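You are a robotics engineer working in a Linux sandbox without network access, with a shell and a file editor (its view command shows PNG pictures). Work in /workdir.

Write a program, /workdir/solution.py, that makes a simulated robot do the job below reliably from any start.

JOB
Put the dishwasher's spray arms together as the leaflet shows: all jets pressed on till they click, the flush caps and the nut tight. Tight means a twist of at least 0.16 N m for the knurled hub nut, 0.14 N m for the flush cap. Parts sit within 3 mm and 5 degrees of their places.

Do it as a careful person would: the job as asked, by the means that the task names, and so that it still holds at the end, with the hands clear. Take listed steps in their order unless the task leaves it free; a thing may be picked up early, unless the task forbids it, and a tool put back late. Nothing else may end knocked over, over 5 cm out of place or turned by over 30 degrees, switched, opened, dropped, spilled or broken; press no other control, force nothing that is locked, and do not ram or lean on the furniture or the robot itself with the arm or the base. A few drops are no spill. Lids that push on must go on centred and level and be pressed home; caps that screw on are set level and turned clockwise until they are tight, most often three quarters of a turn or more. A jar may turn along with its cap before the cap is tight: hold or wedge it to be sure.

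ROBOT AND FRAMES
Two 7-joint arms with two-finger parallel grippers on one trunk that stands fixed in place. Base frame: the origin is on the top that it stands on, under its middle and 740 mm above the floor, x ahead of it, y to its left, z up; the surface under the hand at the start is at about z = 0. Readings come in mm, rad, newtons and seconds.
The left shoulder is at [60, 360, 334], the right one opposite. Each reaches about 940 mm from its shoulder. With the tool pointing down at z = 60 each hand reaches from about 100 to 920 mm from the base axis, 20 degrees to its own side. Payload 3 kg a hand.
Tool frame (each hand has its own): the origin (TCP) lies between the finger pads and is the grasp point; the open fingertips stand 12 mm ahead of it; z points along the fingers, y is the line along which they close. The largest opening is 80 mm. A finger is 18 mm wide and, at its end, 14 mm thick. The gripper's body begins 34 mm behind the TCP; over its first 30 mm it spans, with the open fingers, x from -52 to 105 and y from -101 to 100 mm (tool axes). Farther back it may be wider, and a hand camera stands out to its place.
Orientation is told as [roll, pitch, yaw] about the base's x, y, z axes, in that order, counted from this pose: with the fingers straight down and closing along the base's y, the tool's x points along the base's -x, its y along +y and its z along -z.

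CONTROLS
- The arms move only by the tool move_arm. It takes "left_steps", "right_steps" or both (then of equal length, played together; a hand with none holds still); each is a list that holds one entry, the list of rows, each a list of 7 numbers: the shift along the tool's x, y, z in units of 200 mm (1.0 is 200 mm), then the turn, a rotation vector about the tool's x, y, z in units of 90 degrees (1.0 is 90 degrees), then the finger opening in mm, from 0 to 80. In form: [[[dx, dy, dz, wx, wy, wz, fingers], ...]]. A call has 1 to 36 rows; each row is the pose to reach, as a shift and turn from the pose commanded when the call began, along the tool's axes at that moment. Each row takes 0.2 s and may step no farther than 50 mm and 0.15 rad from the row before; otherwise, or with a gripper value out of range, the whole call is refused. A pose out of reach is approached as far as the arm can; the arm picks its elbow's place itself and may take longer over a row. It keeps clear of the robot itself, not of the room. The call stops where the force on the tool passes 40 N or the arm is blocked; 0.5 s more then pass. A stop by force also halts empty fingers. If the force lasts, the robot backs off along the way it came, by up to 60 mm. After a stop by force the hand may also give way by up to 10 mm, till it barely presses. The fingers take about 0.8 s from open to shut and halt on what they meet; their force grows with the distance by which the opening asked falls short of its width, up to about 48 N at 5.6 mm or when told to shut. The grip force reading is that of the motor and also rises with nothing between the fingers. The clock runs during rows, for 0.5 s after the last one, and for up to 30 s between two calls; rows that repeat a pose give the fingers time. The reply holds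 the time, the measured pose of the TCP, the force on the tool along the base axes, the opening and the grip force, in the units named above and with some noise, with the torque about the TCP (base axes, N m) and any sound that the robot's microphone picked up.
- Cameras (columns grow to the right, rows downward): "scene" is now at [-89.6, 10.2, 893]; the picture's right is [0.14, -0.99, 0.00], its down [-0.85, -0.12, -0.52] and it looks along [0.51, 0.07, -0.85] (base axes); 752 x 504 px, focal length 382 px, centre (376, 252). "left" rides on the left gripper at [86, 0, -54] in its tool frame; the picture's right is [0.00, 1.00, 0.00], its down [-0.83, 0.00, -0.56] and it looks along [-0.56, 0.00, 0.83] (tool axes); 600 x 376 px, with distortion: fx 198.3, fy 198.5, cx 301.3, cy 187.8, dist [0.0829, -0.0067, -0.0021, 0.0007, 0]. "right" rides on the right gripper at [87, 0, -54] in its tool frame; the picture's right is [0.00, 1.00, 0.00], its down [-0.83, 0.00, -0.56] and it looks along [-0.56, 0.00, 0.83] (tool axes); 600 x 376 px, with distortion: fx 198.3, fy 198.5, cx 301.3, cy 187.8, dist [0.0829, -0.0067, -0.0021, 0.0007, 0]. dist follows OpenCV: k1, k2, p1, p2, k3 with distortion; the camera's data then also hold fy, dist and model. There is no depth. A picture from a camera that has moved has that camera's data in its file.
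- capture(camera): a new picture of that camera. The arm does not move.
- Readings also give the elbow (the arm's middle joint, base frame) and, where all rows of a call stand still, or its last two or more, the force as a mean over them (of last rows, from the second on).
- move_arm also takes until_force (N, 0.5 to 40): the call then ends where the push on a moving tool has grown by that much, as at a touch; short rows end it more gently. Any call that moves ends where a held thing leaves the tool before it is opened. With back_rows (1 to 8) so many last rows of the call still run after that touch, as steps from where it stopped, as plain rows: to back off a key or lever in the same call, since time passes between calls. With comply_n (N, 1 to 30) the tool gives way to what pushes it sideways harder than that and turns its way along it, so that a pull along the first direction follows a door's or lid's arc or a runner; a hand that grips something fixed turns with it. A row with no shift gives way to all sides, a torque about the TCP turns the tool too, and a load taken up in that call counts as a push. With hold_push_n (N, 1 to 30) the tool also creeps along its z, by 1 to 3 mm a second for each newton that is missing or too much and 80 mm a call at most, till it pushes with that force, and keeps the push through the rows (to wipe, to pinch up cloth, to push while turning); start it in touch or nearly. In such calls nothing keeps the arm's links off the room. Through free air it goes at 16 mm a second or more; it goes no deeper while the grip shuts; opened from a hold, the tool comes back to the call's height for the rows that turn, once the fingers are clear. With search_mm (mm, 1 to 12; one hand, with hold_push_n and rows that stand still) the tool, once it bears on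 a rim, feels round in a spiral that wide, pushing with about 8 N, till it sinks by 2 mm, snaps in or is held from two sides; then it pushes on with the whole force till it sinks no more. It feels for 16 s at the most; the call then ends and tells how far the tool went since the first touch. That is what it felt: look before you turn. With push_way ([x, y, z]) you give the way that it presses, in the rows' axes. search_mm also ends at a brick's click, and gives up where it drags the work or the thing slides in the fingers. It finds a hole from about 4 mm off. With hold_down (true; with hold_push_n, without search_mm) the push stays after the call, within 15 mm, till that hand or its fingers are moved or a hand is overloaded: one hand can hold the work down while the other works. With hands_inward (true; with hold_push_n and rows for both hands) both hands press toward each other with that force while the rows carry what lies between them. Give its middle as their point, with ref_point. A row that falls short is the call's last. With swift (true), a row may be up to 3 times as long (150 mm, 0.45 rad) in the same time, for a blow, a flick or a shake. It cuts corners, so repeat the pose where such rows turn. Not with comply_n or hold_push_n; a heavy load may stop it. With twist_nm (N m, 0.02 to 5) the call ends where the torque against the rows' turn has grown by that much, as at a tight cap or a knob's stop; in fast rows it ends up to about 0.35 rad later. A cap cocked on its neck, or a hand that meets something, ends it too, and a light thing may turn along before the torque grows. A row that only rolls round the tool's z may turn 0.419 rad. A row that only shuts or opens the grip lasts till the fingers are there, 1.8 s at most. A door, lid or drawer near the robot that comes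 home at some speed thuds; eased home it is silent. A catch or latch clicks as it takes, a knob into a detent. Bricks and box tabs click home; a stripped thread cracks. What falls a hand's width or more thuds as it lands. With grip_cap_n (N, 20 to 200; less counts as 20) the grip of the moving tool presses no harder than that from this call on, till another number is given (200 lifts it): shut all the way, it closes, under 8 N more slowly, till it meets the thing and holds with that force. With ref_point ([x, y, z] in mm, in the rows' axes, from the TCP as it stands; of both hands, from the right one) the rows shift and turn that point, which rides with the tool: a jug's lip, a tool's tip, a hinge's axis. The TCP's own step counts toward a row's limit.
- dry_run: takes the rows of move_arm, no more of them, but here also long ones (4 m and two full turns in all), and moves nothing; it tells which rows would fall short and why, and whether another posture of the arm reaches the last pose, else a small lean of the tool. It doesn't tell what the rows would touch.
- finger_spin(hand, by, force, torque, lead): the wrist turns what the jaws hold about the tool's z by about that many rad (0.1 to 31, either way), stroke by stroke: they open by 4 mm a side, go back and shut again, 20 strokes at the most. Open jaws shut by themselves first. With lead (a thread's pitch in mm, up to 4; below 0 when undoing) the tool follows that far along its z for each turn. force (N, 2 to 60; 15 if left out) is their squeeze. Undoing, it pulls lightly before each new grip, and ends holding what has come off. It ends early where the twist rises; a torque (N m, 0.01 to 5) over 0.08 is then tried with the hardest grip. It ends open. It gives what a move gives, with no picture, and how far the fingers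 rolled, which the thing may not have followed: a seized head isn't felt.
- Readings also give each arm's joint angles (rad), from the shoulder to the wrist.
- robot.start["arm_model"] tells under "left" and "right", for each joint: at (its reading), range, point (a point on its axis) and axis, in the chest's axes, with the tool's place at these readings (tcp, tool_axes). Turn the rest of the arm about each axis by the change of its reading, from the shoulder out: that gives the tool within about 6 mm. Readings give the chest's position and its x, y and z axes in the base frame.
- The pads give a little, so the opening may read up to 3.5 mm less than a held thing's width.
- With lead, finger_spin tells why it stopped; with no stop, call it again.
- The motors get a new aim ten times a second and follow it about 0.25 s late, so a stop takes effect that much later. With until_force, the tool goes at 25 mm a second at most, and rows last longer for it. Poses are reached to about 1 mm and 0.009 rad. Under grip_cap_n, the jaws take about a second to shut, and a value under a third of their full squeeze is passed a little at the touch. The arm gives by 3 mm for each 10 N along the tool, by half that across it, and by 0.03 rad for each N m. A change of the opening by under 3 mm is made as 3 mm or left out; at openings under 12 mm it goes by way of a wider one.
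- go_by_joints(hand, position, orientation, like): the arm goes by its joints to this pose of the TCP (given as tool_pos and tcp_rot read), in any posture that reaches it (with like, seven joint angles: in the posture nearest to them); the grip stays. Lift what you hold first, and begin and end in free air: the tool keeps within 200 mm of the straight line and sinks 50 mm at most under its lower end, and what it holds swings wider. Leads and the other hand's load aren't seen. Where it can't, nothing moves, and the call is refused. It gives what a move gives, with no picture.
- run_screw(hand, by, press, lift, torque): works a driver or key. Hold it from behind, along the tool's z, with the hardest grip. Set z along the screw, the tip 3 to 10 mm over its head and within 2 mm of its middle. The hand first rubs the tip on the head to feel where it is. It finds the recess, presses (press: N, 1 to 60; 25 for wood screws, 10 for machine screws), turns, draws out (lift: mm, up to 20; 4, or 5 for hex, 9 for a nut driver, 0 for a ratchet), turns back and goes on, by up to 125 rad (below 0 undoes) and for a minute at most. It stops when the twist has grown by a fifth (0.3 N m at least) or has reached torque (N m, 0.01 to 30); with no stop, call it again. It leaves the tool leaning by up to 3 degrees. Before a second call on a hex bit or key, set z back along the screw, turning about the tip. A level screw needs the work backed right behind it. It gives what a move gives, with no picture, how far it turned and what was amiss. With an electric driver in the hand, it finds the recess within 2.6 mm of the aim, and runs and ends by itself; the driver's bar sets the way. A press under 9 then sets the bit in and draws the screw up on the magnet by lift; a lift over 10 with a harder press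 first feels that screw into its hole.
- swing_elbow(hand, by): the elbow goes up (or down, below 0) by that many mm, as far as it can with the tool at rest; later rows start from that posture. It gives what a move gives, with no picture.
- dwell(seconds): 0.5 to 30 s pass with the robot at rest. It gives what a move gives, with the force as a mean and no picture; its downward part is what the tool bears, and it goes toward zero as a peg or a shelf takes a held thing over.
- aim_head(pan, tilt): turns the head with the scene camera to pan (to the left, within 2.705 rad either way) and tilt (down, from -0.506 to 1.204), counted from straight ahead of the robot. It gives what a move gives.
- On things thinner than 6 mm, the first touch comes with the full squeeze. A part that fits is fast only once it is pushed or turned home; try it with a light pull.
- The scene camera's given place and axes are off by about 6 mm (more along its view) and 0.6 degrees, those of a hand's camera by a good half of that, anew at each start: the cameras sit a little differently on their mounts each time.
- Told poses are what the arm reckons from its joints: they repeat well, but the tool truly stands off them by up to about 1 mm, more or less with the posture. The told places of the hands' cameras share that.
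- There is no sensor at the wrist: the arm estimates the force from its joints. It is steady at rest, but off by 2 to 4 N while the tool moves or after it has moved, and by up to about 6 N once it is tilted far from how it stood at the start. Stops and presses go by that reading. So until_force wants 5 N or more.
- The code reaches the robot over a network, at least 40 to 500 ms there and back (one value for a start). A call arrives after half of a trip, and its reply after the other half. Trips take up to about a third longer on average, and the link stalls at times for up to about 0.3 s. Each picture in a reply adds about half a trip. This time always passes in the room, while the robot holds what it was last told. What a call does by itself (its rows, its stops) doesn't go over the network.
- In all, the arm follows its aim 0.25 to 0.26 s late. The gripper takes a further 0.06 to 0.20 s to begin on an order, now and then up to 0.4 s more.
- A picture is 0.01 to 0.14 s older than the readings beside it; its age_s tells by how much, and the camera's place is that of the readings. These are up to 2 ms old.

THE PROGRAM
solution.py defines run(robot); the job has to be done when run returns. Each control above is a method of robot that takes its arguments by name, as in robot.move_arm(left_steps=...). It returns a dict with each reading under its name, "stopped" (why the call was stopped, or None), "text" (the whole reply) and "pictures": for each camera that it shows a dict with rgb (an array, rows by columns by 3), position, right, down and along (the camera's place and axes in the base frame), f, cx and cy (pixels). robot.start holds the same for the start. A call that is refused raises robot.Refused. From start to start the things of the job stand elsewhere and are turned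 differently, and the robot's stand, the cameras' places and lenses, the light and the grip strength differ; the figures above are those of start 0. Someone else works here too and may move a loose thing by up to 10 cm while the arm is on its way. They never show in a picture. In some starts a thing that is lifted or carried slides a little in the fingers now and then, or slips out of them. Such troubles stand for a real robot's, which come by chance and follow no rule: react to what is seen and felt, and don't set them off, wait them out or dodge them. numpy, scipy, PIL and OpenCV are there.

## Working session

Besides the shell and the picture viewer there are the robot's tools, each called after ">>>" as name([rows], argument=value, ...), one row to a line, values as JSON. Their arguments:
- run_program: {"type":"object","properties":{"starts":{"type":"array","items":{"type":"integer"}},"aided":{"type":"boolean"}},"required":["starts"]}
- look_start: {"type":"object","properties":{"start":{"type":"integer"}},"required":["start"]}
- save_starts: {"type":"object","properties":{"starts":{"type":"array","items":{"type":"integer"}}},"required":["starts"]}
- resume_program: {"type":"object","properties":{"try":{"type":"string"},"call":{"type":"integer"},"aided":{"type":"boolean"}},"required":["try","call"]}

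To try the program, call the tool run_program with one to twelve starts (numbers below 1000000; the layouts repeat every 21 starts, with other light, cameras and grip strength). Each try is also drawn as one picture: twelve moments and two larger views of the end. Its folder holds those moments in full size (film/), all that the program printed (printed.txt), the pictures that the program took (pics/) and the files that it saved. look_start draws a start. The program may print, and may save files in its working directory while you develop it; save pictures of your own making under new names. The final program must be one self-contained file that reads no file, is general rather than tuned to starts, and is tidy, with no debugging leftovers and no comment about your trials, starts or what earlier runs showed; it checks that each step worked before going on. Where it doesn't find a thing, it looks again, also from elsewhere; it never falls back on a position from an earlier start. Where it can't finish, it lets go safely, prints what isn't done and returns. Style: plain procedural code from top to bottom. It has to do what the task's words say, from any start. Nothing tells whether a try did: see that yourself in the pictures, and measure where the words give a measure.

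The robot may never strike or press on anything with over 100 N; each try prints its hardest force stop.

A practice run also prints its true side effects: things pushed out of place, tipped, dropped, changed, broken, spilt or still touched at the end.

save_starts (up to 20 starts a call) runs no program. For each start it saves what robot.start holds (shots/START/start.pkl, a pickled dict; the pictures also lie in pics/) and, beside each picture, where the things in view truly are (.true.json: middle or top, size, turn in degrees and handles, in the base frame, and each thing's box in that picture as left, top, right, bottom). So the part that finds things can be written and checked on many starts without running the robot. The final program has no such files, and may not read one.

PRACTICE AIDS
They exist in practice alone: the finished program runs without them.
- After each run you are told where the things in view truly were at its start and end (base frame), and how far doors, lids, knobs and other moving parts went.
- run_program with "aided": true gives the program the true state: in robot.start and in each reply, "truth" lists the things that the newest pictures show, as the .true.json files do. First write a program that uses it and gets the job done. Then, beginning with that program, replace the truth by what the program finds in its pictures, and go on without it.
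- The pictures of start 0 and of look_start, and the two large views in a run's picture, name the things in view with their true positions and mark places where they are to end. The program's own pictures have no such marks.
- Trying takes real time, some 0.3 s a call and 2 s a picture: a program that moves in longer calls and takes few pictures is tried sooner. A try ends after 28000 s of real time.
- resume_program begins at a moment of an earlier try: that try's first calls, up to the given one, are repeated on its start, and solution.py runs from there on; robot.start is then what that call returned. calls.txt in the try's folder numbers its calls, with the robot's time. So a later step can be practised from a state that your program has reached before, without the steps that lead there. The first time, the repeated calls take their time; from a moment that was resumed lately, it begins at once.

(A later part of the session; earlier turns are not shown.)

View /workdir/v/m0.png

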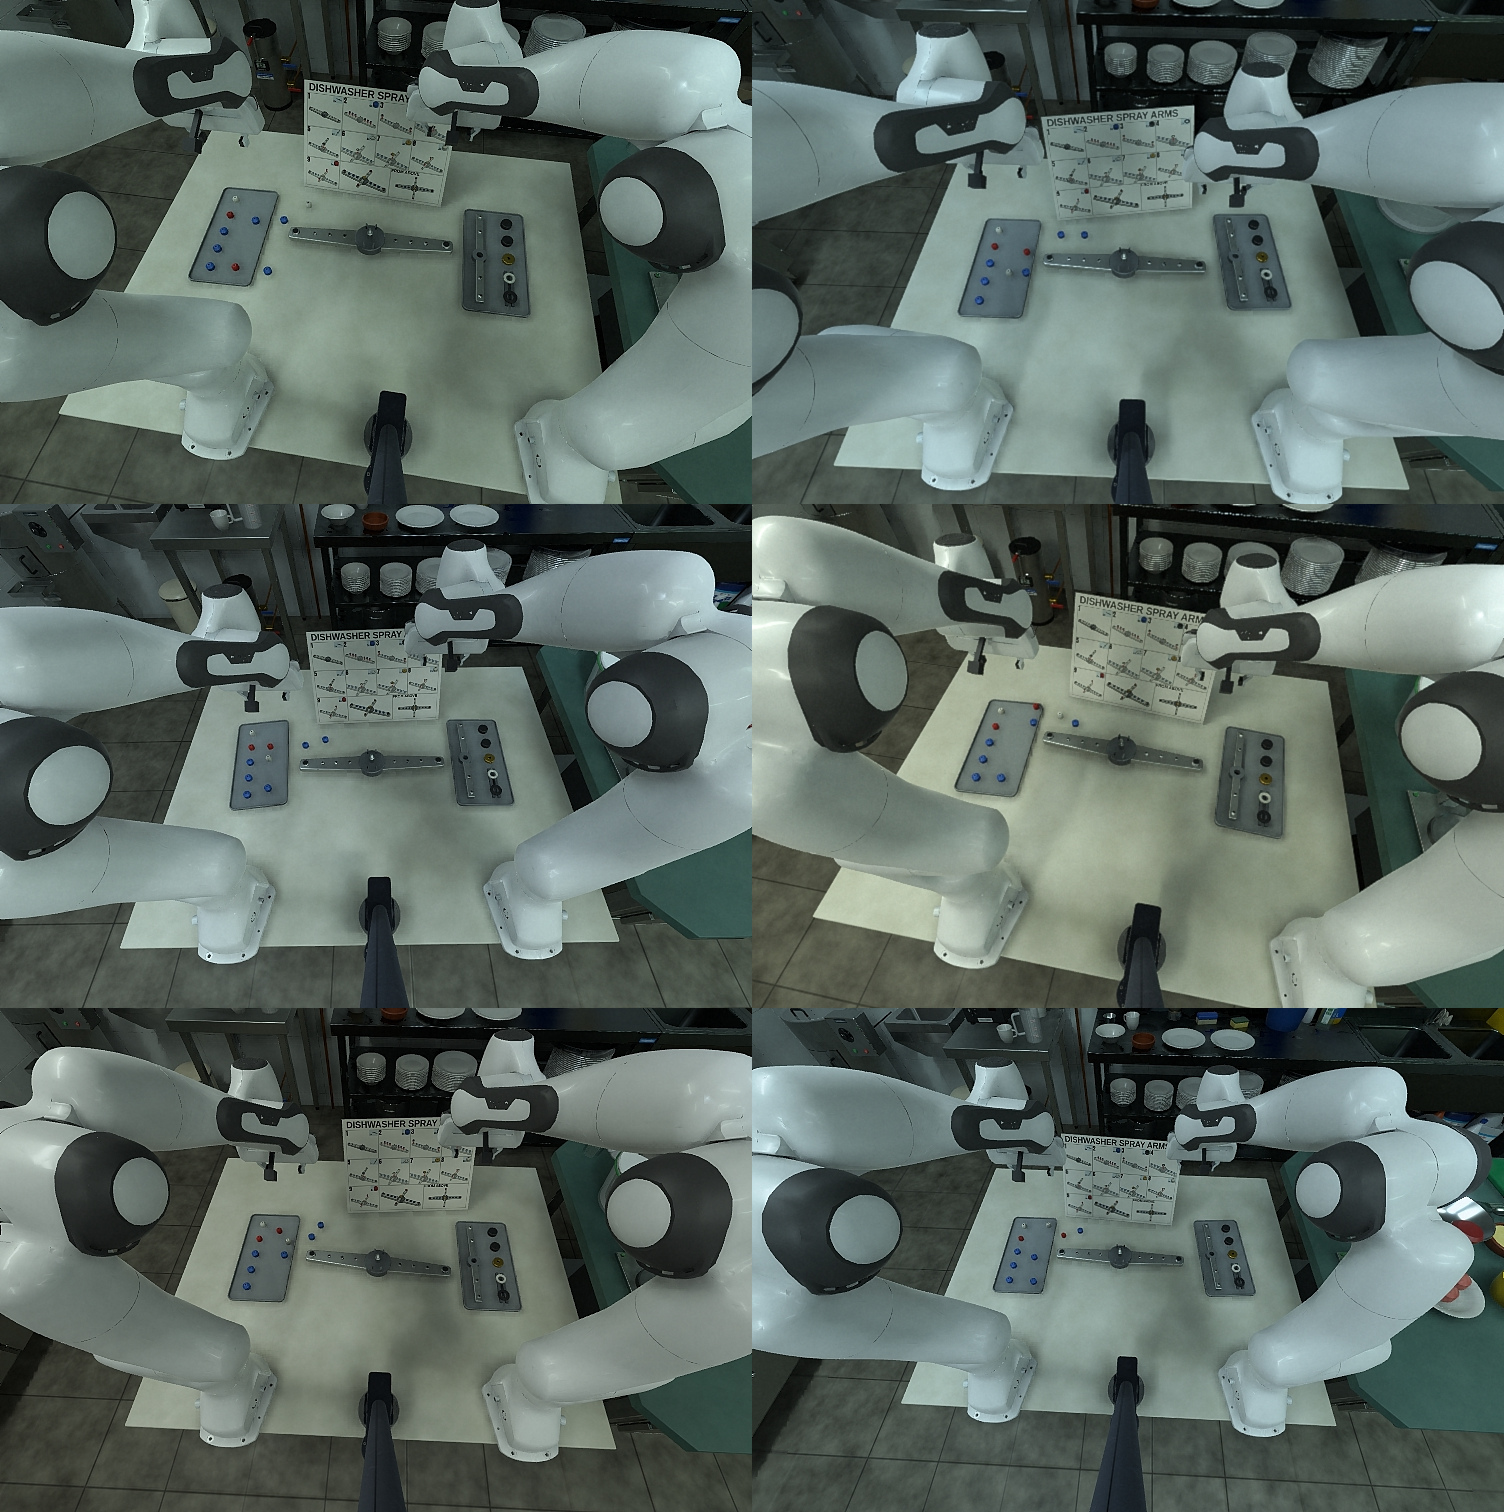

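View /workdir/v/m1.png

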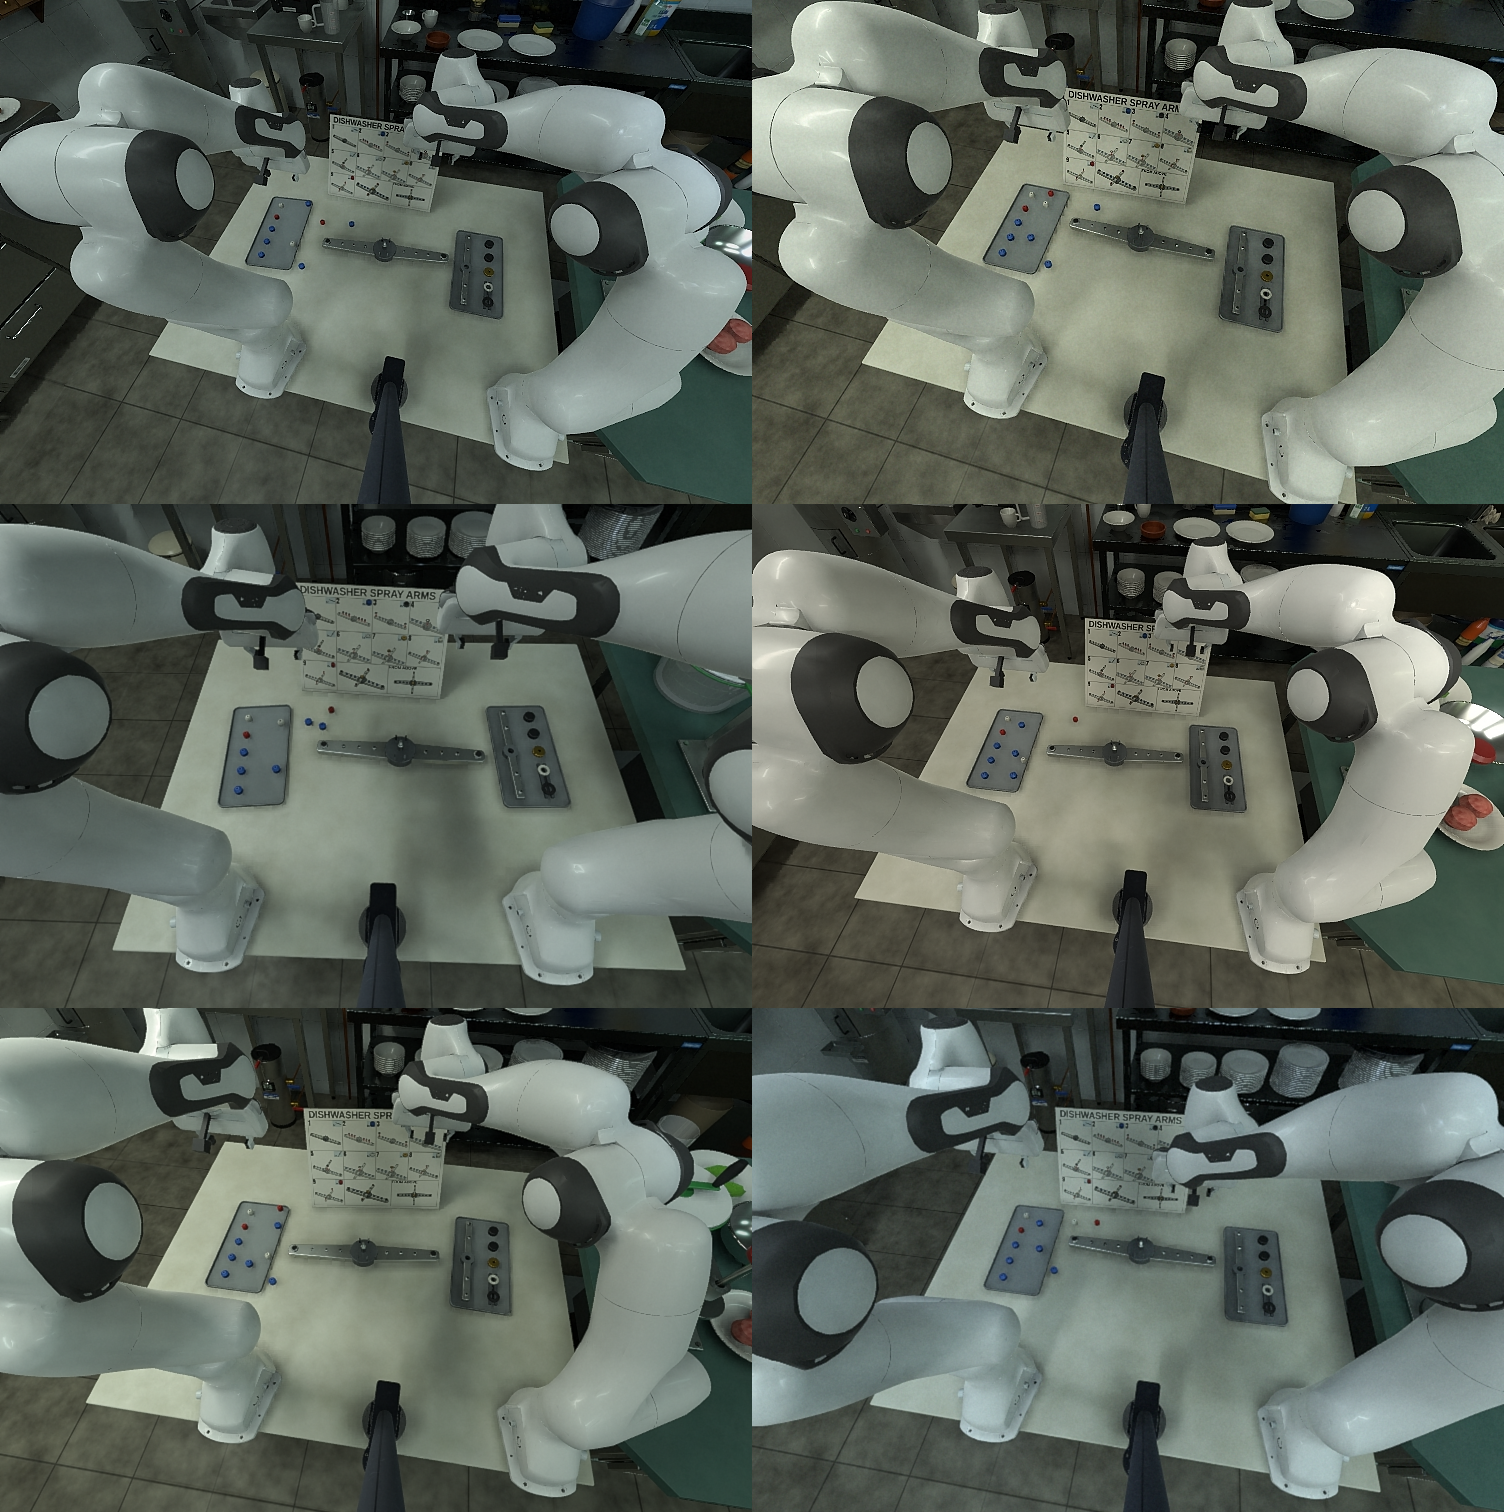

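View /workdir/v/m2.png

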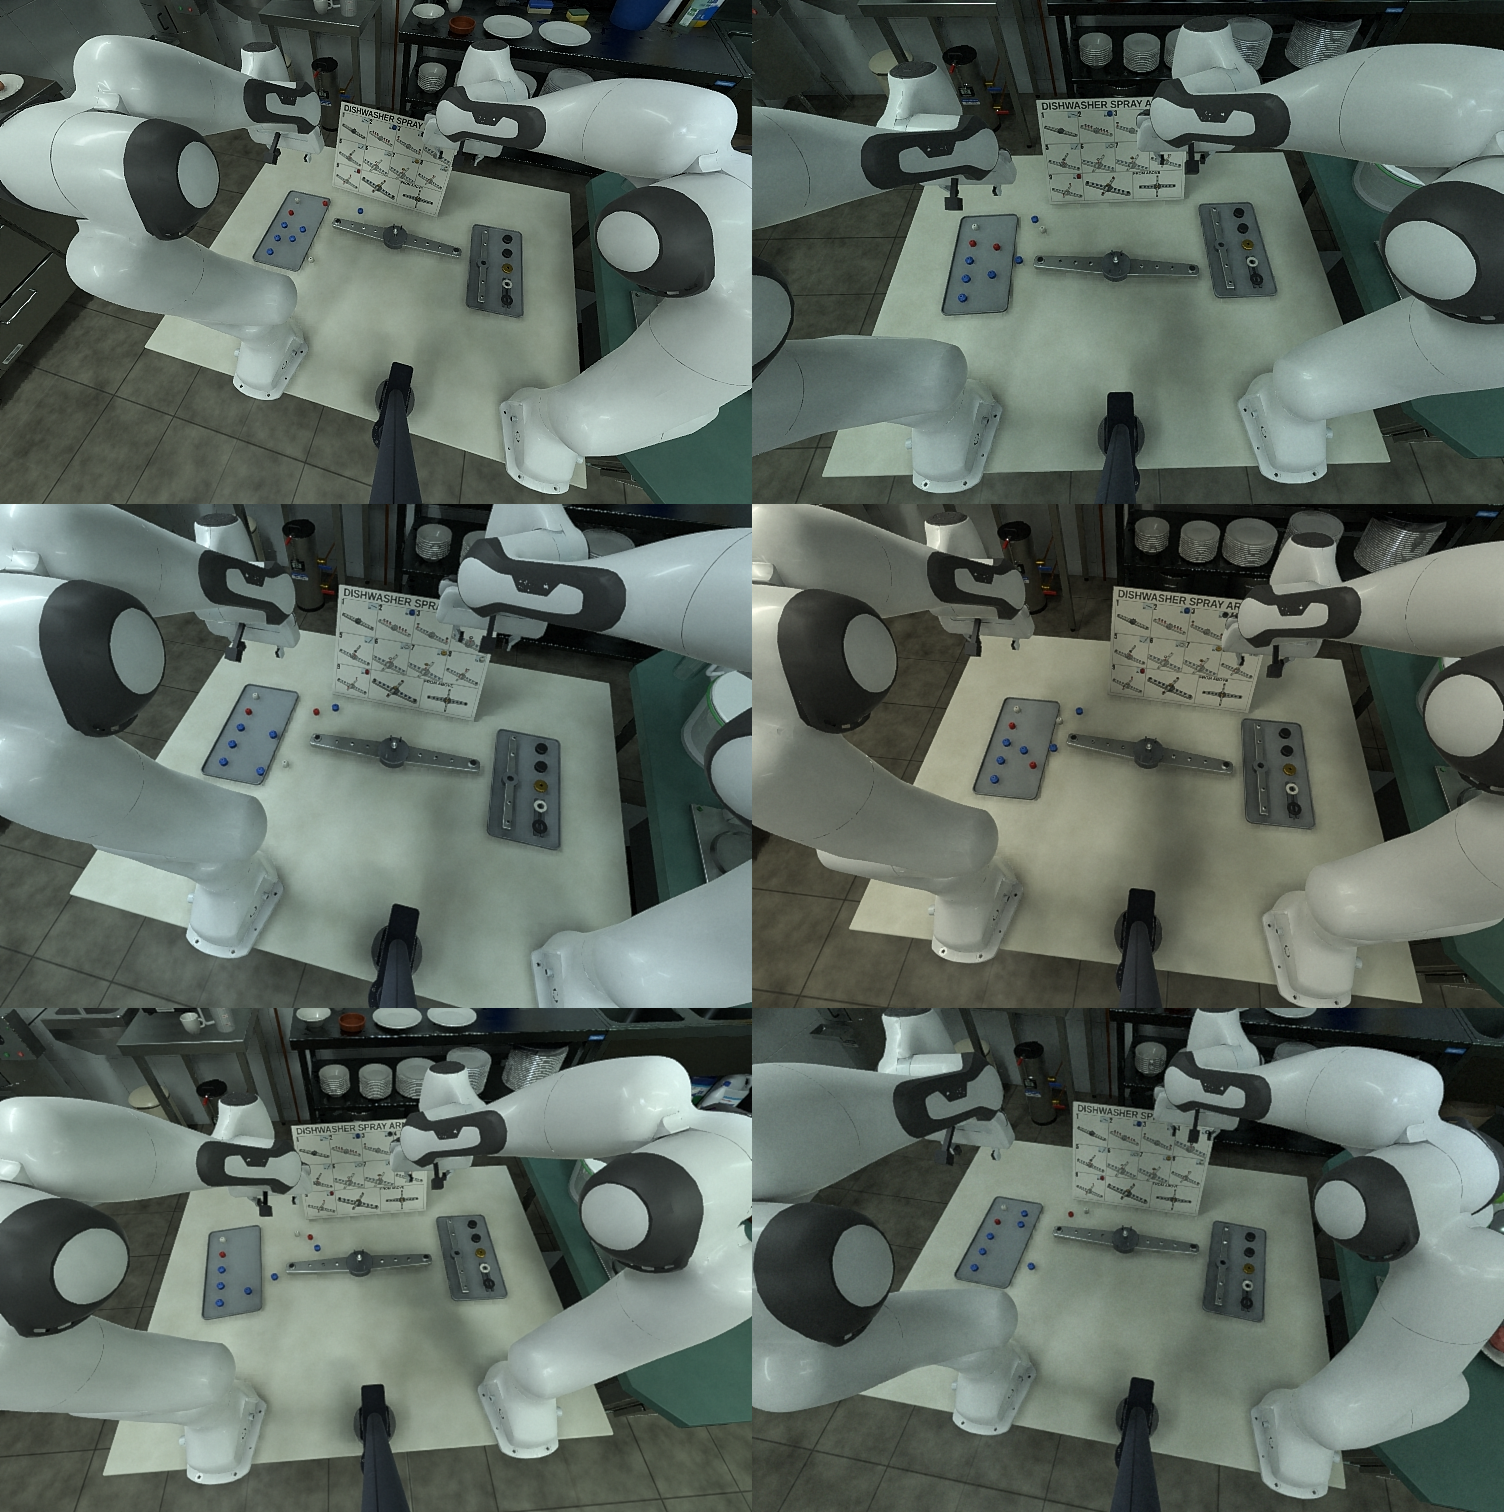

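```bash
cd /workdir; python3 -c "
import json,pickle
for i in range(20):
    T={}
    for c in ('scene','left','right'):
        for t in json.load(open(f'shots/{i}/pics/000_{c}.true.json'))['things']:
            T[(t['name'],tuple(t['centre']))]=t
    s=pickle.load(open(f'shots/{i}/start.pkl','rb'))
    print(i,s['left_tool_pos'],s['right_tool_pos'],s['left_tcp_rot'],s['right_tcp_rot'],s['chest position'], len(T))
    print('   ',' | '.join(f\"{t['name'].replace(' wash jet','').replace(' rinse jet','')} {[int(x) for x in t['centre']]} {int(t['yaw'])}\"+(f' tilt{t[\"tilt\"]}' if t['tilt'] else '') for t in T.values()))
"
```

```text
0 [482.9, 425.4, 335.4] [620.4, -52.4, 293.5] [0.0, 0.0, 0.0] [0.0, 0.0, 0.0] [0.1, -0.1, 334.0] 16
    wash arm [482, 114, 34] -88 | hub seal [365, -265, 14] -89 | rinse arm [476, -186, 15] -89 | bearing washer [419, -264, 14] -89 | knurled hub nut [477, -263, 11] -89 | blue [338, 523, 13] -88 | blue [350, 369, 9] 54 | blue [396, 525, 13] -88 | blue [502, 450, 13] 107 | blue [453, 527, 13] -88 | blue [519, 371, 9] -4 | flush cap [537, -263, 11] -89 | flush cap [595, -262, 11] -89 | red [510, 529, 13] -88 | white [584, 314, 9] 49 | white [568, 531, 13] -88
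1 [467.8, 294.1, 340.7] [494.6, -193.2, 278.3] [0.0, 0.0, 0.002] [0.0, 0.0, -0.002] [-0.1, -0.0, 333.9] 16
    wash arm [452, 33, 34] 89 | hub seal [376, -363, 14] -88 | rinse arm [485, -282, 15] -88 | bearing washer [430, -361, 14] -88 | knurled hub nut [488, -358, 11] -88 | blue [325, 410, 13] -90 | blue [551, 155, 9] -118 | blue [383, 410, 13] -90 | blue [549, 225, 9] 117 | blue [440, 410, 13] -90 | blue [414, 303, 13] 108 tilt1 | flush cap [548, -356, 11] -88 | flush cap [606, -354, 11] -88 | red [498, 410, 13] -90 | white [411, 349, 13] -4 | white [555, 410, 13] -90
2 [485.3, 279.6, 277.7] [573.4, -172.6, 308.6] [0.0, 0.0, 0.0] [0.0, 0.0, 0.0] [0.1, 0.0, 334.1] 16
    wash arm [437, 16, 34] -90 | hub seal [338, -355, 14] -91 | rinse arm [452, -280, 15] -91 | bearing washer [392, -356, 14] -91 | knurled hub nut [450, -357, 11] -91 | blue [336, 392, 13] -83 | blue [357, 333, 13] 51 | blue [393, 399, 13] -83 | blue [537, 172, 9] -120 | blue [450, 406, 13] -83 | blue [516, 236, 9] 33 | flush cap [510, -359, 11] -91 | flush cap [568, -360, 11] -91 | red [507, 412, 13] -83 | white [464, 348, 13] 44 | white [565, 419, 13] -83
3 [518.3, 428.3, 265.9] [569.0, -91.6, 254.1] [0.0, 0.0, 0.002] [0.0, 0.0, 0.0] [-0.1, -0.0, 334.1] 16
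    wash arm [485, 133, 34] -92 | hub seal [352, -257, 14] -93 | rinse arm [468, -187, 15] -93 | bearing washer [406, -260, 14] -93 | knurled hub nut [464, -263, 11] -93 | blue [333, 501, 13] -86 | blue [562, 286, 9] -88 | blue [391, 504, 13] -86 | blue [539, 407, 13] -59 tilt1 | blue [448, 508, 13] -86 | blue [343, 434, 13] -108 | flush cap [524, -267, 11] -93 | flush cap [582, -270, 11] -93 | red [505, 511, 13] -86 | white [581, 338, 9] -94 | white [563, 515, 13] -86
4 [572.7, 283.5, 253.5] [594.0, -223.1, 306.7] [0.0, 0.0, 0.0] [0.0, 0.0, 0.0] [-0.1, 0.0, 334.0] 16
    wash arm [420, 18, 34] -95 | hub seal [328, -360, 14] -90 | rinse arm [440, -283, 15] -90 | bearing washer [382, -360, 14] -90 | knurled hub nut [440, -360, 11] -90 | blue [325, 410, 13] -90 | blue [565, 217, 9] 13 | blue [383, 410, 13] -90 | blue [440, 317, 13] -81 | blue [440, 410, 13] -90 | blue [516, 241, 9] -167 | flush cap [500, -360, 11] -90 | flush cap [558, -360, 11] -90 | red [498, 410, 13] -90 | white [490, 313, 13] 22 | white [555, 410, 13] -90
5 [531.0, 291.1, 312.1] [632.9, -189.7, 263.1] [0.0, 0.0, 0.0] [0.0, 0.0, 0.002] [0.1, -0.1, 333.9] 16
    wash arm [436, 43, 34] -91 | hub seal [356, -371, 14] -86 | rinse arm [463, -286, 15] -86 | bearing washer [410, -367, 14] -86 | knurled hub nut [468, -363, 11] -86 | blue [327, 416, 13] -90 | blue [326, 333, 13] 78 | blue [385, 416, 13] -90 | blue [422, 351, 13] -66 | blue [442, 417, 13] -90 | blue [550, 203, 9] 49 | flush cap [528, -359, 11] -86 | flush cap [586, -355, 11] -86 | red [500, 417, 13] -90 | white [566, 326, 13] -30 | white [557, 418, 13] -90
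6 [497.6, 451.0, 257.4] [618.3, -6.0, 308.2] [0.0, 0.0, -0.002] [-0.002, 0.002, 0.002] [0.1, 0.0, 334.1] 16
    wash arm [447, 107, 34] -86 | hub seal [328, -260, 14] -90 | rinse arm [440, -183, 15] -90 | bearing washer [382, -260, 14] -90 | knurled hub nut [440, -260, 11] -90 | blue [334, 534, 13] -85 | blue [324, 378, 9] -85 | blue [392, 538, 13] -85 | blue [540, 255, 9] 21 | blue [449, 543, 13] -85 | blue [597, 451, 13] 84 | flush cap [500, -260, 11] -90 | flush cap [558, -260, 11] -90 | red [506, 547, 13] -85 | white [401, 440, 13] -172 | white [564, 552, 13] -85
7 [528.9, 421.9, 304.4] [635.5, -24.9, 321.5] [0.0, 0.002, 0.0] [0.0, 0.0, 0.002] [-0.1, 0.0, 334.1] 16
    wash arm [476, 122, 34] 89 | hub seal [328, -260, 14] -90 | rinse arm [440, -183, 15] -90 | bearing washer [382, -260, 14] -90 | knurled hub nut [440, -260, 11] -90 | blue [325, 510, 13] -90 | blue [324, 365, 9] 174 | blue [383, 510, 13] -90 | blue [397, 449, 13] -83 | blue [440, 510, 13] -90 | blue [564, 288, 9] 78 | flush cap [500, -260, 11] -90 | flush cap [558, -260, 11] -90 | red [498, 510, 13] -90 | white [529, 451, 13] -31 | white [555, 510, 13] -90
8 [529.3, 250.8, 280.8] [495.5, -193.9, 352.9] [0.0, 0.0, 0.0] [0.0, 0.0, 0.0] [-0.1, 0.0, 334.1] 16
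    wash arm [441, -38, 34] -93 | hub seal [338, -418, 14] -88 | rinse arm [447, -337, 15] -88 | bearing washer [392, -416, 14] -88 | knurled hub nut [450, -414, 11] -88 | blue [316, 380, 13] -85 | blue [525, 183, 9] 20 | blue [373, 385, 13] -85 | blue [380, 292, 13] 132 | blue [430, 390, 13] -85 | blue [540, 226, 9] 9 | flush cap [510, -412, 11] -88 | flush cap [568, -410, 11] -88 | red [488, 395, 13] -85 | white [531, 303, 13] 160 | white [545, 399, 13] -85
9 [520.4, 388.7, 265.6] [679.0, -82.9, 280.0] [0.0, 0.0, 0.0] [0.0, 0.0, 0.0] [0.1, -0.0, 334.1] 16
    wash arm [454, 109, 34] -87 | hub seal [344, -264, 14] -88 | rinse arm [454, -184, 15] -88 | bearing washer [398, -263, 14] -88 | knurled hub nut [456, -261, 11] -88 | blue [325, 510, 13] -90 | blue [336, 419, 13] -5 | blue [383, 510, 13] -90 | blue [537, 454, 13] -31 | blue [440, 510, 13] -90 | blue [418, 439, 13] 73 | flush cap [516, -259, 11] -88 | flush cap [574, -258, 11] -88 | red [498, 510, 13] -90 | white [395, 402, 13] 15 | white [555, 510, 13] -90
10 [502.8, 434.6, 351.7] [689.9, -25.3, 272.3] [0.0, 0.0, 0.0] [0.0, -0.002, 0.0] [0.2, -0.0, 333.9] 16
    wash arm [452, 120, 34] -85 | hub seal [363, -264, 14] -92 | rinse arm [477, -190, 15] -92 | bearing washer [416, -265, 14] -92 | knurled hub nut [474, -267, 11] -92 | blue [325, 510, 13] -90 | blue [324, 367, 9] 30 | blue [383, 510, 13] -90 | blue [369, 452, 13] 142 | blue [440, 510, 13] -90 | blue [517, 408, 13] 179 | flush cap [534, -269, 11] -92 | flush cap [592, -271, 11] -92 | red [498, 510, 13] -90 | white [403, 404, 13] -153 | white [555, 510, 13] -90
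11 [456.5, 387.2, 350.0] [523.3, -48.5, 245.7] [0.0, 0.0, 0.0] [0.002, -0.002, 0.0] [0.1, 0.1, 334.0] 16
    wash arm [471, 68, 34] -92 | hub seal [336, -308, 14] -89 | rinse arm [446, -229, 15] -89 | bearing washer [390, -307, 14] -89 | knurled hub nut [448, -306, 11] -89 | blue [325, 460, 13] -90 | blue [437, 382, 13] 104 | blue [383, 460, 13] -90 | blue [370, 317, 9] 82 | blue [440, 460, 13] -90 | blue [533, 409, 13] -171 | flush cap [508, -305, 11] -89 | flush cap [566, -304, 11] -89 | red [498, 460, 13] -90 | white [554, 297, 9] -125 | white [555, 460, 13] -90
12 [502.9, 437.3, 290.4] [597.9, -13.7, 307.5] [0.0, 0.0, 0.0] [0.0, 0.0, 0.0] [-0.1, -0.0, 334.1] 16
    wash arm [492, 120, 34] -91 | hub seal [361, -264, 14] -87 | rinse arm [469, -182, 15] -87 | bearing washer [415, -262, 14] -87 | knurled hub nut [473, -259, 11] -87 | blue [325, 510, 13] -90 | blue [394, 459, 13] 30 | blue [383, 510, 13] -90 | blue [576, 270, 9] -134 | blue [440, 510, 13] -90 | blue [440, 440, 13] -90 | flush cap [533, -256, 11] -87 | flush cap [591, -254, 11] -87 | red [498, 510, 13] -90 | white [335, 366, 9] 175 | white [555, 510, 13] -90
13 [465.2, 311.1, 285.8] [513.3, -145.0, 325.6] [0.0, 0.0, -0.002] [0.0, 0.002, -0.002] [-0.1, 0.2, 334.1] 16
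    wash arm [425, 9, 34] -95 | hub seal [377, -372, 14] -89 | rinse arm [487, -293, 15] -89 | bearing washer [431, -371, 14] -89 | knurled hub nut [489, -370, 11] -89 | blue [339, 413, 13] -88 | blue [407, 347, 13] 157 | blue [396, 415, 13] -88 | blue [455, 281, 9] 146 | blue [454, 418, 13] -88 | blue [598, 252, 9] -11 | flush cap [549, -368, 11] -89 | flush cap [607, -367, 11] -89 | red [511, 420, 13] -88 | white [558, 225, 9] 116 | white [568, 422, 13] -88
14 [507.5, 440.7, 264.3] [557.8, -41.8, 348.9] [0.0, 0.0, -0.002] [-0.001, 0.002, 0.0] [-0.0, 0.1, 334.0] 16
    wash arm [464, 110, 34] -87 | hub seal [345, -273, 14] -90 | rinse arm [457, -196, 15] -90 | bearing washer [399, -273, 14] -90 | knurled hub nut [457, -273, 11] -90 | blue [330, 538, 13] -88 | blue [327, 431, 13] 144 | blue [387, 539, 13] -88 | blue [580, 307, 9] 178 | blue [445, 541, 13] -88 | blue [444, 444, 13] 24 | flush cap [517, -273, 11] -90 | flush cap [575, -274, 11] -90 | red [502, 543, 13] -88 | white [365, 379, 9] -89 | white [560, 545, 13] -88
15 [560.1, 399.6, 262.5] [575.0, -222.9, 256.4] [0.0, 0.0, 0.002] [0.0, 0.0, 0.005] [-0.0, 0.1, 334.0] 16
    wash arm [447, 17, 34] -95 | hub seal [328, -360, 14] -90 | rinse arm [440, -283, 15] -90 | bearing washer [382, -360, 14] -90 | knurled hub nut [440, -360, 11] -90 | blue [325, 410, 13] -90 | blue [440, 278, 9] 170 | blue [382, 410, 13] -90 | blue [421, 356, 13] -69 | blue [440, 410, 13] -90 | blue [574, 230, 9] 60 | flush cap [500, -360, 11] -90 | flush cap [558, -360, 11] -90 | red [497, 410, 13] -90 | white [532, 279, 9] -16 | white [555, 410, 13] -90
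16 [514.8, 219.3, 253.5] [548.5, -176.7, 279.2] [0.0, 0.0, 0.0] [0.0, 0.0, 0.0] [-0.0, 0.0, 333.7] 16
    wash arm [457, 16, 34] -90 | hub seal [360, -371, 14] -90 | rinse arm [472, -294, 15] -90 | bearing washer [414, -371, 14] -90 | knurled hub nut [472, -371, 11] -90 | blue [352, 430, 13] -83 | blue [531, 151, 9] -10 | blue [409, 437, 13] -83 | blue [386, 353, 13] -83 | blue [466, 445, 13] -83 | blue [432, 280, 9] -70 | flush cap [532, -372, 11] -90 | flush cap [590, -372, 11] -90 | red [523, 452, 13] -83 | white [593, 220, 9] 15 | white [580, 459, 13] -83
17 [444.0, 447.7, 353.6] [646.7, -31.1, 311.4] [0.0, 0.0, 0.0] [0.0, 0.0, 0.0] [-0.1, -0.1, 334.0] 16
    wash arm [492, 114, 34] -89 | hub seal [344, -257, 14] -93 | rinse arm [460, -186, 15] -93 | bearing washer [398, -260, 14] -93 | knurled hub nut [456, -263, 11] -93 | blue [321, 536, 13] -92 | blue [540, 455, 13] -126 | blue [378, 533, 13] -92 | blue [356, 374, 9] 176 | blue [435, 531, 13] -92 | blue [495, 452, 13] 80 | flush cap [516, -266, 11] -93 | flush cap [574, -270, 11] -93 | red [493, 529, 13] -92 | white [589, 260, 9] -91 | white [550, 527, 13] -92
18 [495.7, 452.7, 306.6] [673.6, -33.7, 243.2] [0.0, 0.002, 0.0] [0.0, 0.0, 0.0] [0.0, -0.1, 334.1] 16
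    wash arm [462, 121, 34] -95 | hub seal [343, -269, 14] -91 | rinse arm [456, -194, 15] -91 | bearing washer [397, -270, 14] -91 | knurled hub nut [455, -271, 11] -91 | blue [353, 527, 13] -94 | blue [467, 420, 13] 102 | blue [410, 523, 13] -94 | blue [341, 422, 13] -101 | blue [467, 518, 13] -94 | blue [563, 333, 9] 56 | flush cap [515, -272, 11] -91 | flush cap [573, -273, 11] -91 | red [525, 514, 13] -94 | white [392, 436, 13] -7 | white [582, 510, 13] -94
19 [634.4, 233.8, 262.6] [520.8, -286.2, 254.6] [0.0, 0.0, 0.0] [0.0, 0.0, 0.0] [-0.0, -0.1, 334.0] 16
    wash arm [425, -75, 34] -95 | hub seal [359, -468, 14] -90 | rinse arm [471, -391, 15] -90 | bearing washer [413, -468, 14] -90 | knurled hub nut [471, -468, 11] -90 | blue [319, 359, 13] -93 | blue [459, 255, 13] -105 | blue [376, 355, 13] -93 | blue [536, 255, 13] 96 | blue [433, 352, 13] -93 | blue [536, 123, 9] -89 | flush cap [531, -468, 11] -90 | flush cap [589, -468, 11] -90 | red [491, 349, 13] -93 | white [568, 75, 9] -143 | white [548, 345, 13] -93
```

```bash
cd /workdir; cat > lib0.py <<'EOF'
import numpy as np, cv2, json, pickle
def load(path):
    d=json.load(open(path[:-4]+'.json')); d={k:(np.array(v) if isinstance(v,list) else v) for k,v in d.items()}
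    d['rgb']=cv2.imread(path)[:,:,::-1].copy(); return d
def K(p): return np.array([[p['f'],0,p['cx']],[0,p.get('fy',p['f']),p['cy']],[0,0,1.]])
def Rm(p): return np.array([p['right'],p['down'],p['along']],float)
def ray(p,uv):
    uv=np.array(uv,float).reshape(-1,1,2)
    n=cv2.undistortPoints(uv,K(p),np.array(p.get('dist',np.zeros(5)),float)).reshape(-1,2)
    d=np.c_[n,np.ones(len(n))]@Rm(p); return d/np.linalg.norm(d,axis=1)[:,None]
def onz(p,uv,z):
    d=ray(p,uv); return p['position']+d*((z-p['position'][2])/d[:,2])[:,None]
def proj(p,X):
    X=np.array(X,float); c=(X.reshape(-1,3)-p['position'])@Rm(p).T
    x,y=c[:,0]/c[:,2],c[:,1]/c[:,2]; k1,k2,p1,p2,k3=p.get('dist',np.zeros(5))
    r2=x*x+y*y; g=1+k1*r2+k2*r2*r2+k3*r2**3
    u=x*g+2*p1*x*y+p2*(r2+2*x*x); v=y*g+p1*(r2+2*y*y)+2*p2*x*y
    return np.stack([p['f']*u+p['cx'],p.get('fy',p['f'])*v+p['cy']],-1).reshape(X.shape[:-1]+(2,))
def tri(obs):
    A=np.zeros((3,3)); b=np.zeros(3)
    for p,uv in obs:
        d=ray(p,uv)[0]; M=np.eye(3)-np.outer(d,d); A+=M; b+=M@p['position']
    return np.linalg.solve(A,b)
EOF
python3 -c "
from lib0 import *
s=load('shots/0/pics/000_scene.png'); r=load('shots/0/pics/000_right.png'); l=load('shots/0/pics/000_left.png')
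print(tri([(s,(304,185)),(l,(266,192))]), tri([(s,(442,207)),(r,(292,126)),(l,(63,178))]), tri([(s,(304,80)),(l,(250,358))]))
"
```

```text
[663.10195074 341.32973199  -0.67712304] [ 6.34991365e+02 -7.64450055e+01 -1.30331048e-01] [802.20049371 338.65775597 261.31199027]
```

```bash
cd /workdir; cat > motion0.py <<'EOF'
import numpy as np, cv2, pickle, time
from scipy.spatial.transform import Rotation as Rot
R0=np.diag([-1.,1,-1])
def ori(roll=0,pitch=0,yaw=0): return Rot.from_euler('xyz',[roll,pitch,yaw]).as_matrix()@R0
S={}
def note(r):
    S['last']=r; return r
def pose(h):
    r=S['last']; return np.array(r[h+'_tool_pos']), ori(*r[h+'_tcp_rot'])
def move(robot,h,P,R=None,g=None,step=40,astep=0.14,hold=0,**kw):
    p0,r0=pose(h)
    if R is None: R=r0
    if g is None: g=S.get(h+'g',80)
    S[h+'g']=g
    d=r0.T@(np.array(P,float)-p0); w=Rot.from_matrix(r0.T@R).as_rotvec()
    n=max(1,int(np.ceil(max(np.linalg.norm(d)/step,np.linalg.norm(w)/astep))))
    rows=[list(d*k/n/200)+list(w*k/n/(np.pi/2))+[g] for k in range(1,n+1)]
    rows+= [rows[-1]]*hold
    r=note(robot.move_arm(**{h+'_steps':[[[float(x) for x in row] for row in rows]]},**kw))
    if r['stopped']: print('stopped',r['stopped'])
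    return r
EOF
cat motion0.py > solution.py; cat >> solution.py <<'EOF'
def run(robot):
    note(robot.start)
    a=np.array([663,341,0.]); b=np.array([635,-76,0.]); c=np.array([802,338,261.])
    ex=(b-a)/np.linalg.norm(b-a); up=c-a; up-=ex*(up@ex); up/=np.linalg.norm(up); n=np.cross(ex,up)
    print(n)
    yaw=np.arctan2(-n[1],-n[0]); R=ori(0,-np.radians(26),yaw)
    def view(h,u,v,dist=140):
        cam=a+ex*u+up*v+n*dist
        r=move(robot,h,cam-R@np.array([86,0,-54.]),R,hold=2)
        print(r['text']); print(list(r['pictures']))
        robot.capture(camera=h)
    move(robot,'right',[560,-150,330])
    for u,v in [(105,220),(105,140),(105,80)]: view('left',u,v)
    move(robot,'left',[450,450,250],ori())
    for u,v in [(315,220),(315,140),(315,80),(260,80)]: view('right',u,v)
    move(robot,'right',[500,-150,250],ori())
    def look(h,T,dist,pitch=0,yaw=0):
        R=ori(0,np.radians(pitch),np.radians(yaw))
        al=R@np.array([-.56,0,.83])
        cam=np.array(T)-al*dist
        r=move(robot,h,cam-R@np.array([86,0,-54.]),R,hold=2)
        robot.capture(camera=h)
    look('right',[400,-250,10],160)
    look('right',[480,-230,10],160)
    look('right',[560,-230,10],160)
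    look('right',[480,-230,10],160,pitch=30)
    look('right',[480,-60,30],200)
    look('right',[482,-20,30],150)
    look('right',[482,114,40],170)
    look('right',[482,114,40],170,pitch=30)
    move(robot,'right',[500,-150,250],ori())
    look('left',[482,260,30],150)
    look('left',[530,480,10],140)
    look('left',[370,480,10],140)
EOF
```

```text
(no output)
```

>>> run_program(starts=[0], aided=true)

```text
start 0: the program ran to its end; ended at 42 s after 40 calls; force stops 0; side effects: none; picture: runs/002_start0/film.png
truly, at the start (base frame, mm): wash arm middle [482.0, 114.0, 34.0], turned -88.0 degrees; hub seal middle [365.0, -265.0, 14.0], turned -89.0 degrees; rinse arm middle [476.0, -186.0, 15.0], turned -89.0 degrees; bearing washer middle [419.0, -264.0, 14.0], turned -89.0 degrees; knurled hub nut middle [477.0, -263.0, 11.0], turned -89.0 degrees; blue wash jet middle [338.0, 523.0, 13.0], turned -88.0 degrees; blue wash jet middle [350.0, 369.0, 9.0], turned 54.0 degrees; blue wash jet middle [396.0, 525.0, 13.0], turned -88.0 degrees; blue wash jet middle [502.0, 450.0, 13.0], turned 107.0 degrees; blue wash jet middle [453.0, 527.0, 13.0], turned -88.0 degrees; blue wash jet middle [519.0, 371.0, 9.0], turned -4.0 degrees; flush cap middle [537.0, -263.0, 11.0], turned -89.0 degrees; flush cap middle [595.0, -262.0, 11.0], turned -89.0 degrees; red rinse jet middle [510.0, 529.0, 13.0], turned -88.0 degrees; white rinse jet middle [584.0, 314.0, 9.0], turned 49.0 degrees; white rinse jet middle [568.0, 531.0, 13.0], turned -88.0 degrees
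truly, at the end (base frame, mm): wash arm middle [482.0, 114.0, 34.0], turned -88.0 degrees; hub seal middle [365.0, -265.0, 14.0], turned -89.0 degrees; rinse arm middle [476.0, -186.0, 15.0], turned -89.0 degrees; bearing washer middle [419.0, -264.0, 14.0], turned -89.0 degrees; knurled hub nut middle [477.0, -263.0, 11.0], turned -89.0 degrees; blue wash jet middle [338.0, 523.0, 13.0], turned -88.0 degrees; blue wash jet middle [350.0, 369.0, 9.0], turned 54.0 degrees; blue wash jet middle [396.0, 525.0, 13.0], turned -88.0 degrees; blue wash jet middle [502.0, 450.0, 13.0], turned 107.0 degrees; blue wash jet middle [453.0, 527.0, 13.0], turned -88.0 degrees; blue wash jet middle [519.0, 371.0, 9.0], turned -4.0 degrees; flush cap middle [537.0, -263.0, 11.0], turned -89.0 degrees; flush cap middle [595.0, -262.0, 11.0], turned -89.0 degrees; red rinse jet middle [510.0, 529.0, 13.0], turned -88.0 degrees; white rinse jet middle [584.0, 314.0, 9.0], turned 49.0 degrees; white rinse jet middle [568.0, 531.0, 13.0], turned -88.0 degrees
orque: [-0.05, -0.25, 0.02]
left_gripper_width: 80.0
left_gripper_force: 0.1
left_joint angles: [-0.328, -0.33, 0.101, 2.653, 0.051, 0.815, -0.265]
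left_elbow: [40.0, 344.0, 660.0]
right_tool_pos: [685.1, 23.2, 178.5]
right_tcp_rot: [-0.006, -0.459, -0.067]
right_wrist_force: [-0.9, -1.4, -0.5]
right_mean force: [-0.95, -1.21, -0.26]
right_torque: [0.16, 0.05, -0.01]
right_gripper_width: 80.0
right_gripper_force: 0.0
right_joint angles: [0.644, 0.602, -0.084, 1.726, -0.494, 0.496, 1.049]
right_elbow: [262.1, -218.0, 547.9]
right joints allow a turn about the tool's z of: [1.92, -4.887]
chest position: [0.1, -0.1, 334.0]
chest axes: [[1.0, 0.0, 0.0], [0.0, 1.0, 0.0], [0.0, 0.0, 1.0]]
head pan, tilt: [0.145, 1.026]
[]
t: 14.9
left_tool_pos: [450.8, 450.4, 249.9]
left_tcp_rot: [-0.004, -0.002, 0.002]
left_wrist_force: [-0.6, -0.1, -0.6]
left_mean force: [-0.65, -0.06, -0.53]
left_torque: [-0.04, -0.25, 0.03]
left_gripper_width: 80.0
left_gripper_force: 0.0
left_joint angles: [-0.328, -0.328, 0.101, 2.653, 0.051, 0.815, -0.265]
left_elbow: [40.0, 344.0, 660.0]
right_tool_pos: [656.9, 26.1, 125.5]
right_tcp_rot: [0.005, -0.456, -0.07]
right_wrist_force: [-1.0, -1.3, 1.6]
right_mean force: [-1.04, -0.97, 1.11]
right_torque: [0.07, -0.06, 0.09]
right_gripper_width: 80.0
right_gripper_force: 0.0
right_joint angles: [0.7, 0.646, -0.133, 1.806, -0.552, 0.382, 1.161]
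right_elbow: [262.0, -204.0, 536.8]
right joints allow a turn about the tool's z of: [1.92, -5.061]
chest position: [0.1, -0.1, 334.0]
chest axes: [[1.0, 0.0, 0.0], [0.0, 1.0, 0.0], [0.0, 0.0, 1.0]]
head pan, tilt: [0.145, 1.026]
[]
t: 16.3
left_tool_pos: [450.8, 450.4, 249.9]
left_tcp_rot: [-0.004, -0.003, 0.002]
left_wrist_force: [-0.5, 0.1, -0.2]
left_mean force: [-0.6, 0.1, -0.25]
left_torque: [-0.11, -0.28, -0.04]
left_gripper_width: 80.0
left_gripper_force: 0.0
left_joint angles: [-0.328, -0.328, 0.101, 2.653, 0.051, 0.815, -0.265]
left_elbow: [40.0, 344.0, 660.0]
right_tool_pos: [660.3, 80.6, 125.8]
right_tcp_rot: [-0.003, -0.452, -0.064]
right_wrist_force: [-1.4, -1.8, 1.3]
right_mean force: [-0.97, -1.65, 0.71]
right_torque: [0.16, -0.16, -0.02]
right_gripper_width: 80.0
right_gripper_force: 0.0
right_joint angles: [0.744, 0.735, -0.105, 1.634, -0.513, 0.49, 1.164]
right_elbow: [266.8, -182.1, 512.9]
right joints allow a turn about the tool's z of: [1.745, -5.061]
chest position: [0.1, -0.1, 334.0]
chest axes: [[1.0, 0.0, 0.0], [0.0, 1.0, 0.0], [0.0, 0.0, 1.0]]
head pan, tilt: [0.145, 1.026]
[]
```

```bash
cd /workdir; ls runs/002_start0 runs/002_start0/pics; head -50 runs/002_start0/calls.txt | cut -c1-200
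```

```text
runs/002_start0:
calls.txt
film
film.png
pics
printed.txt
solution.py

runs/002_start0/pics:
000_left.json
000_left.png
000_right.json
000_right.png
000_scene.json
000_scene.png
003_left.json
003_left.png
006_left.json
006_left.png
008_left.json
008_left.png
012_right.json
012_right.png
014_right.json
014_right.png
016_right.json
016_right.png
018_right.json
018_right.png
022_right.json
022_right.png
024_right.json
024_right.png
027_right.json
027_right.png
029_right.json
029_right.png
031_right.json
031_right.png
034_right.json
034_right.png
036_right.json
036_right.png
038_right.json
038_right.png
042_left.json
042_left.png
044_left.json
044_left.png
047_left.json
047_left.png
1 1.4 s move_arm
2 4.1 s move_arm
3 4.2 s capture
4 5.8 s move_arm
5 5.9 s capture
6 7.2 s move_arm
7 7.3 s capture
8 9.7 s move_arm
9 12.1 s move_arm
10 12.1 s capture
11 13.5 s move_arm
12 13.5 s capture
13 14.9 s move_arm
14 14.9 s capture
15 16.3 s move_arm
16 16.4 s capture
17 18.6 s move_arm
18 20.7 s move_arm
19 20.8 s capture
20 22.4 s move_arm
21 22.4 s capture
22 24.0 s move_arm
23 24.0 s capture
24 25.8 s move_arm
25 25.9 s capture
26 27.9 s move_arm
27 27.9 s capture
28 29.3 s move_arm
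29 29.4 s capture
30 31.2 s move_arm
31 31.2 s capture
32 33.0 s move_arm
33 33.0 s capture
34 35.4 s move_arm
35 37.7 s move_arm
36 37.8 s capture
37 40.0 s move_arm
38 40.0 s capture
39 42.0 s move_arm
40 42.1 s capture
```

```bash
cd /workdir; cat > leaf.py <<'EOF'
from lib0 import *
a=np.array([663,341,0.]); b=np.array([635,-76,0.]); c=np.array([802,338,261.])
ex=(b-a)/np.linalg.norm(b-a); up=c-a; up-=ex*(up@ex); up/=np.linalg.norm(up); n=np.cross(ex,up)
s=5
def rect(f,u0,u1,v0,v1):
    p=load('runs/002_start0/pics/'+f+'.png')
    U,V=np.meshgrid(np.arange(u0,u1,1/s),np.arange(v1,v0,-1/s))
    X=a+U[...,None]*ex+V[...,None]*up
    m=proj(p,X).astype('f4')
    im=cv2.remap(p['rgb'],m[...,0],m[...,1],cv2.INTER_LANCZOS4)
    im=np.clip(im/np.percentile(im.reshape(-1,3),90,axis=0)*240,0,255).astype('u1')
    return im[:,:,::-1]
cv2.imwrite('v/l1.png',np.vstack([rect('003_left',0,220,170,280),rect('006_left',0,220,85,195),rect('008_left',0,220,0,100)]))
cv2.imwrite('v/l2.png',np.vstack([rect('012_right',200,420,170,280),rect('014_right',200,420,85,195),rect('016_right',200,420,0,100)]))
cv2.imwrite('v/l3.png',rect('018_right',130,420,0,100))
EOF
python3 leaf.py
```

```text
(no output)
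```

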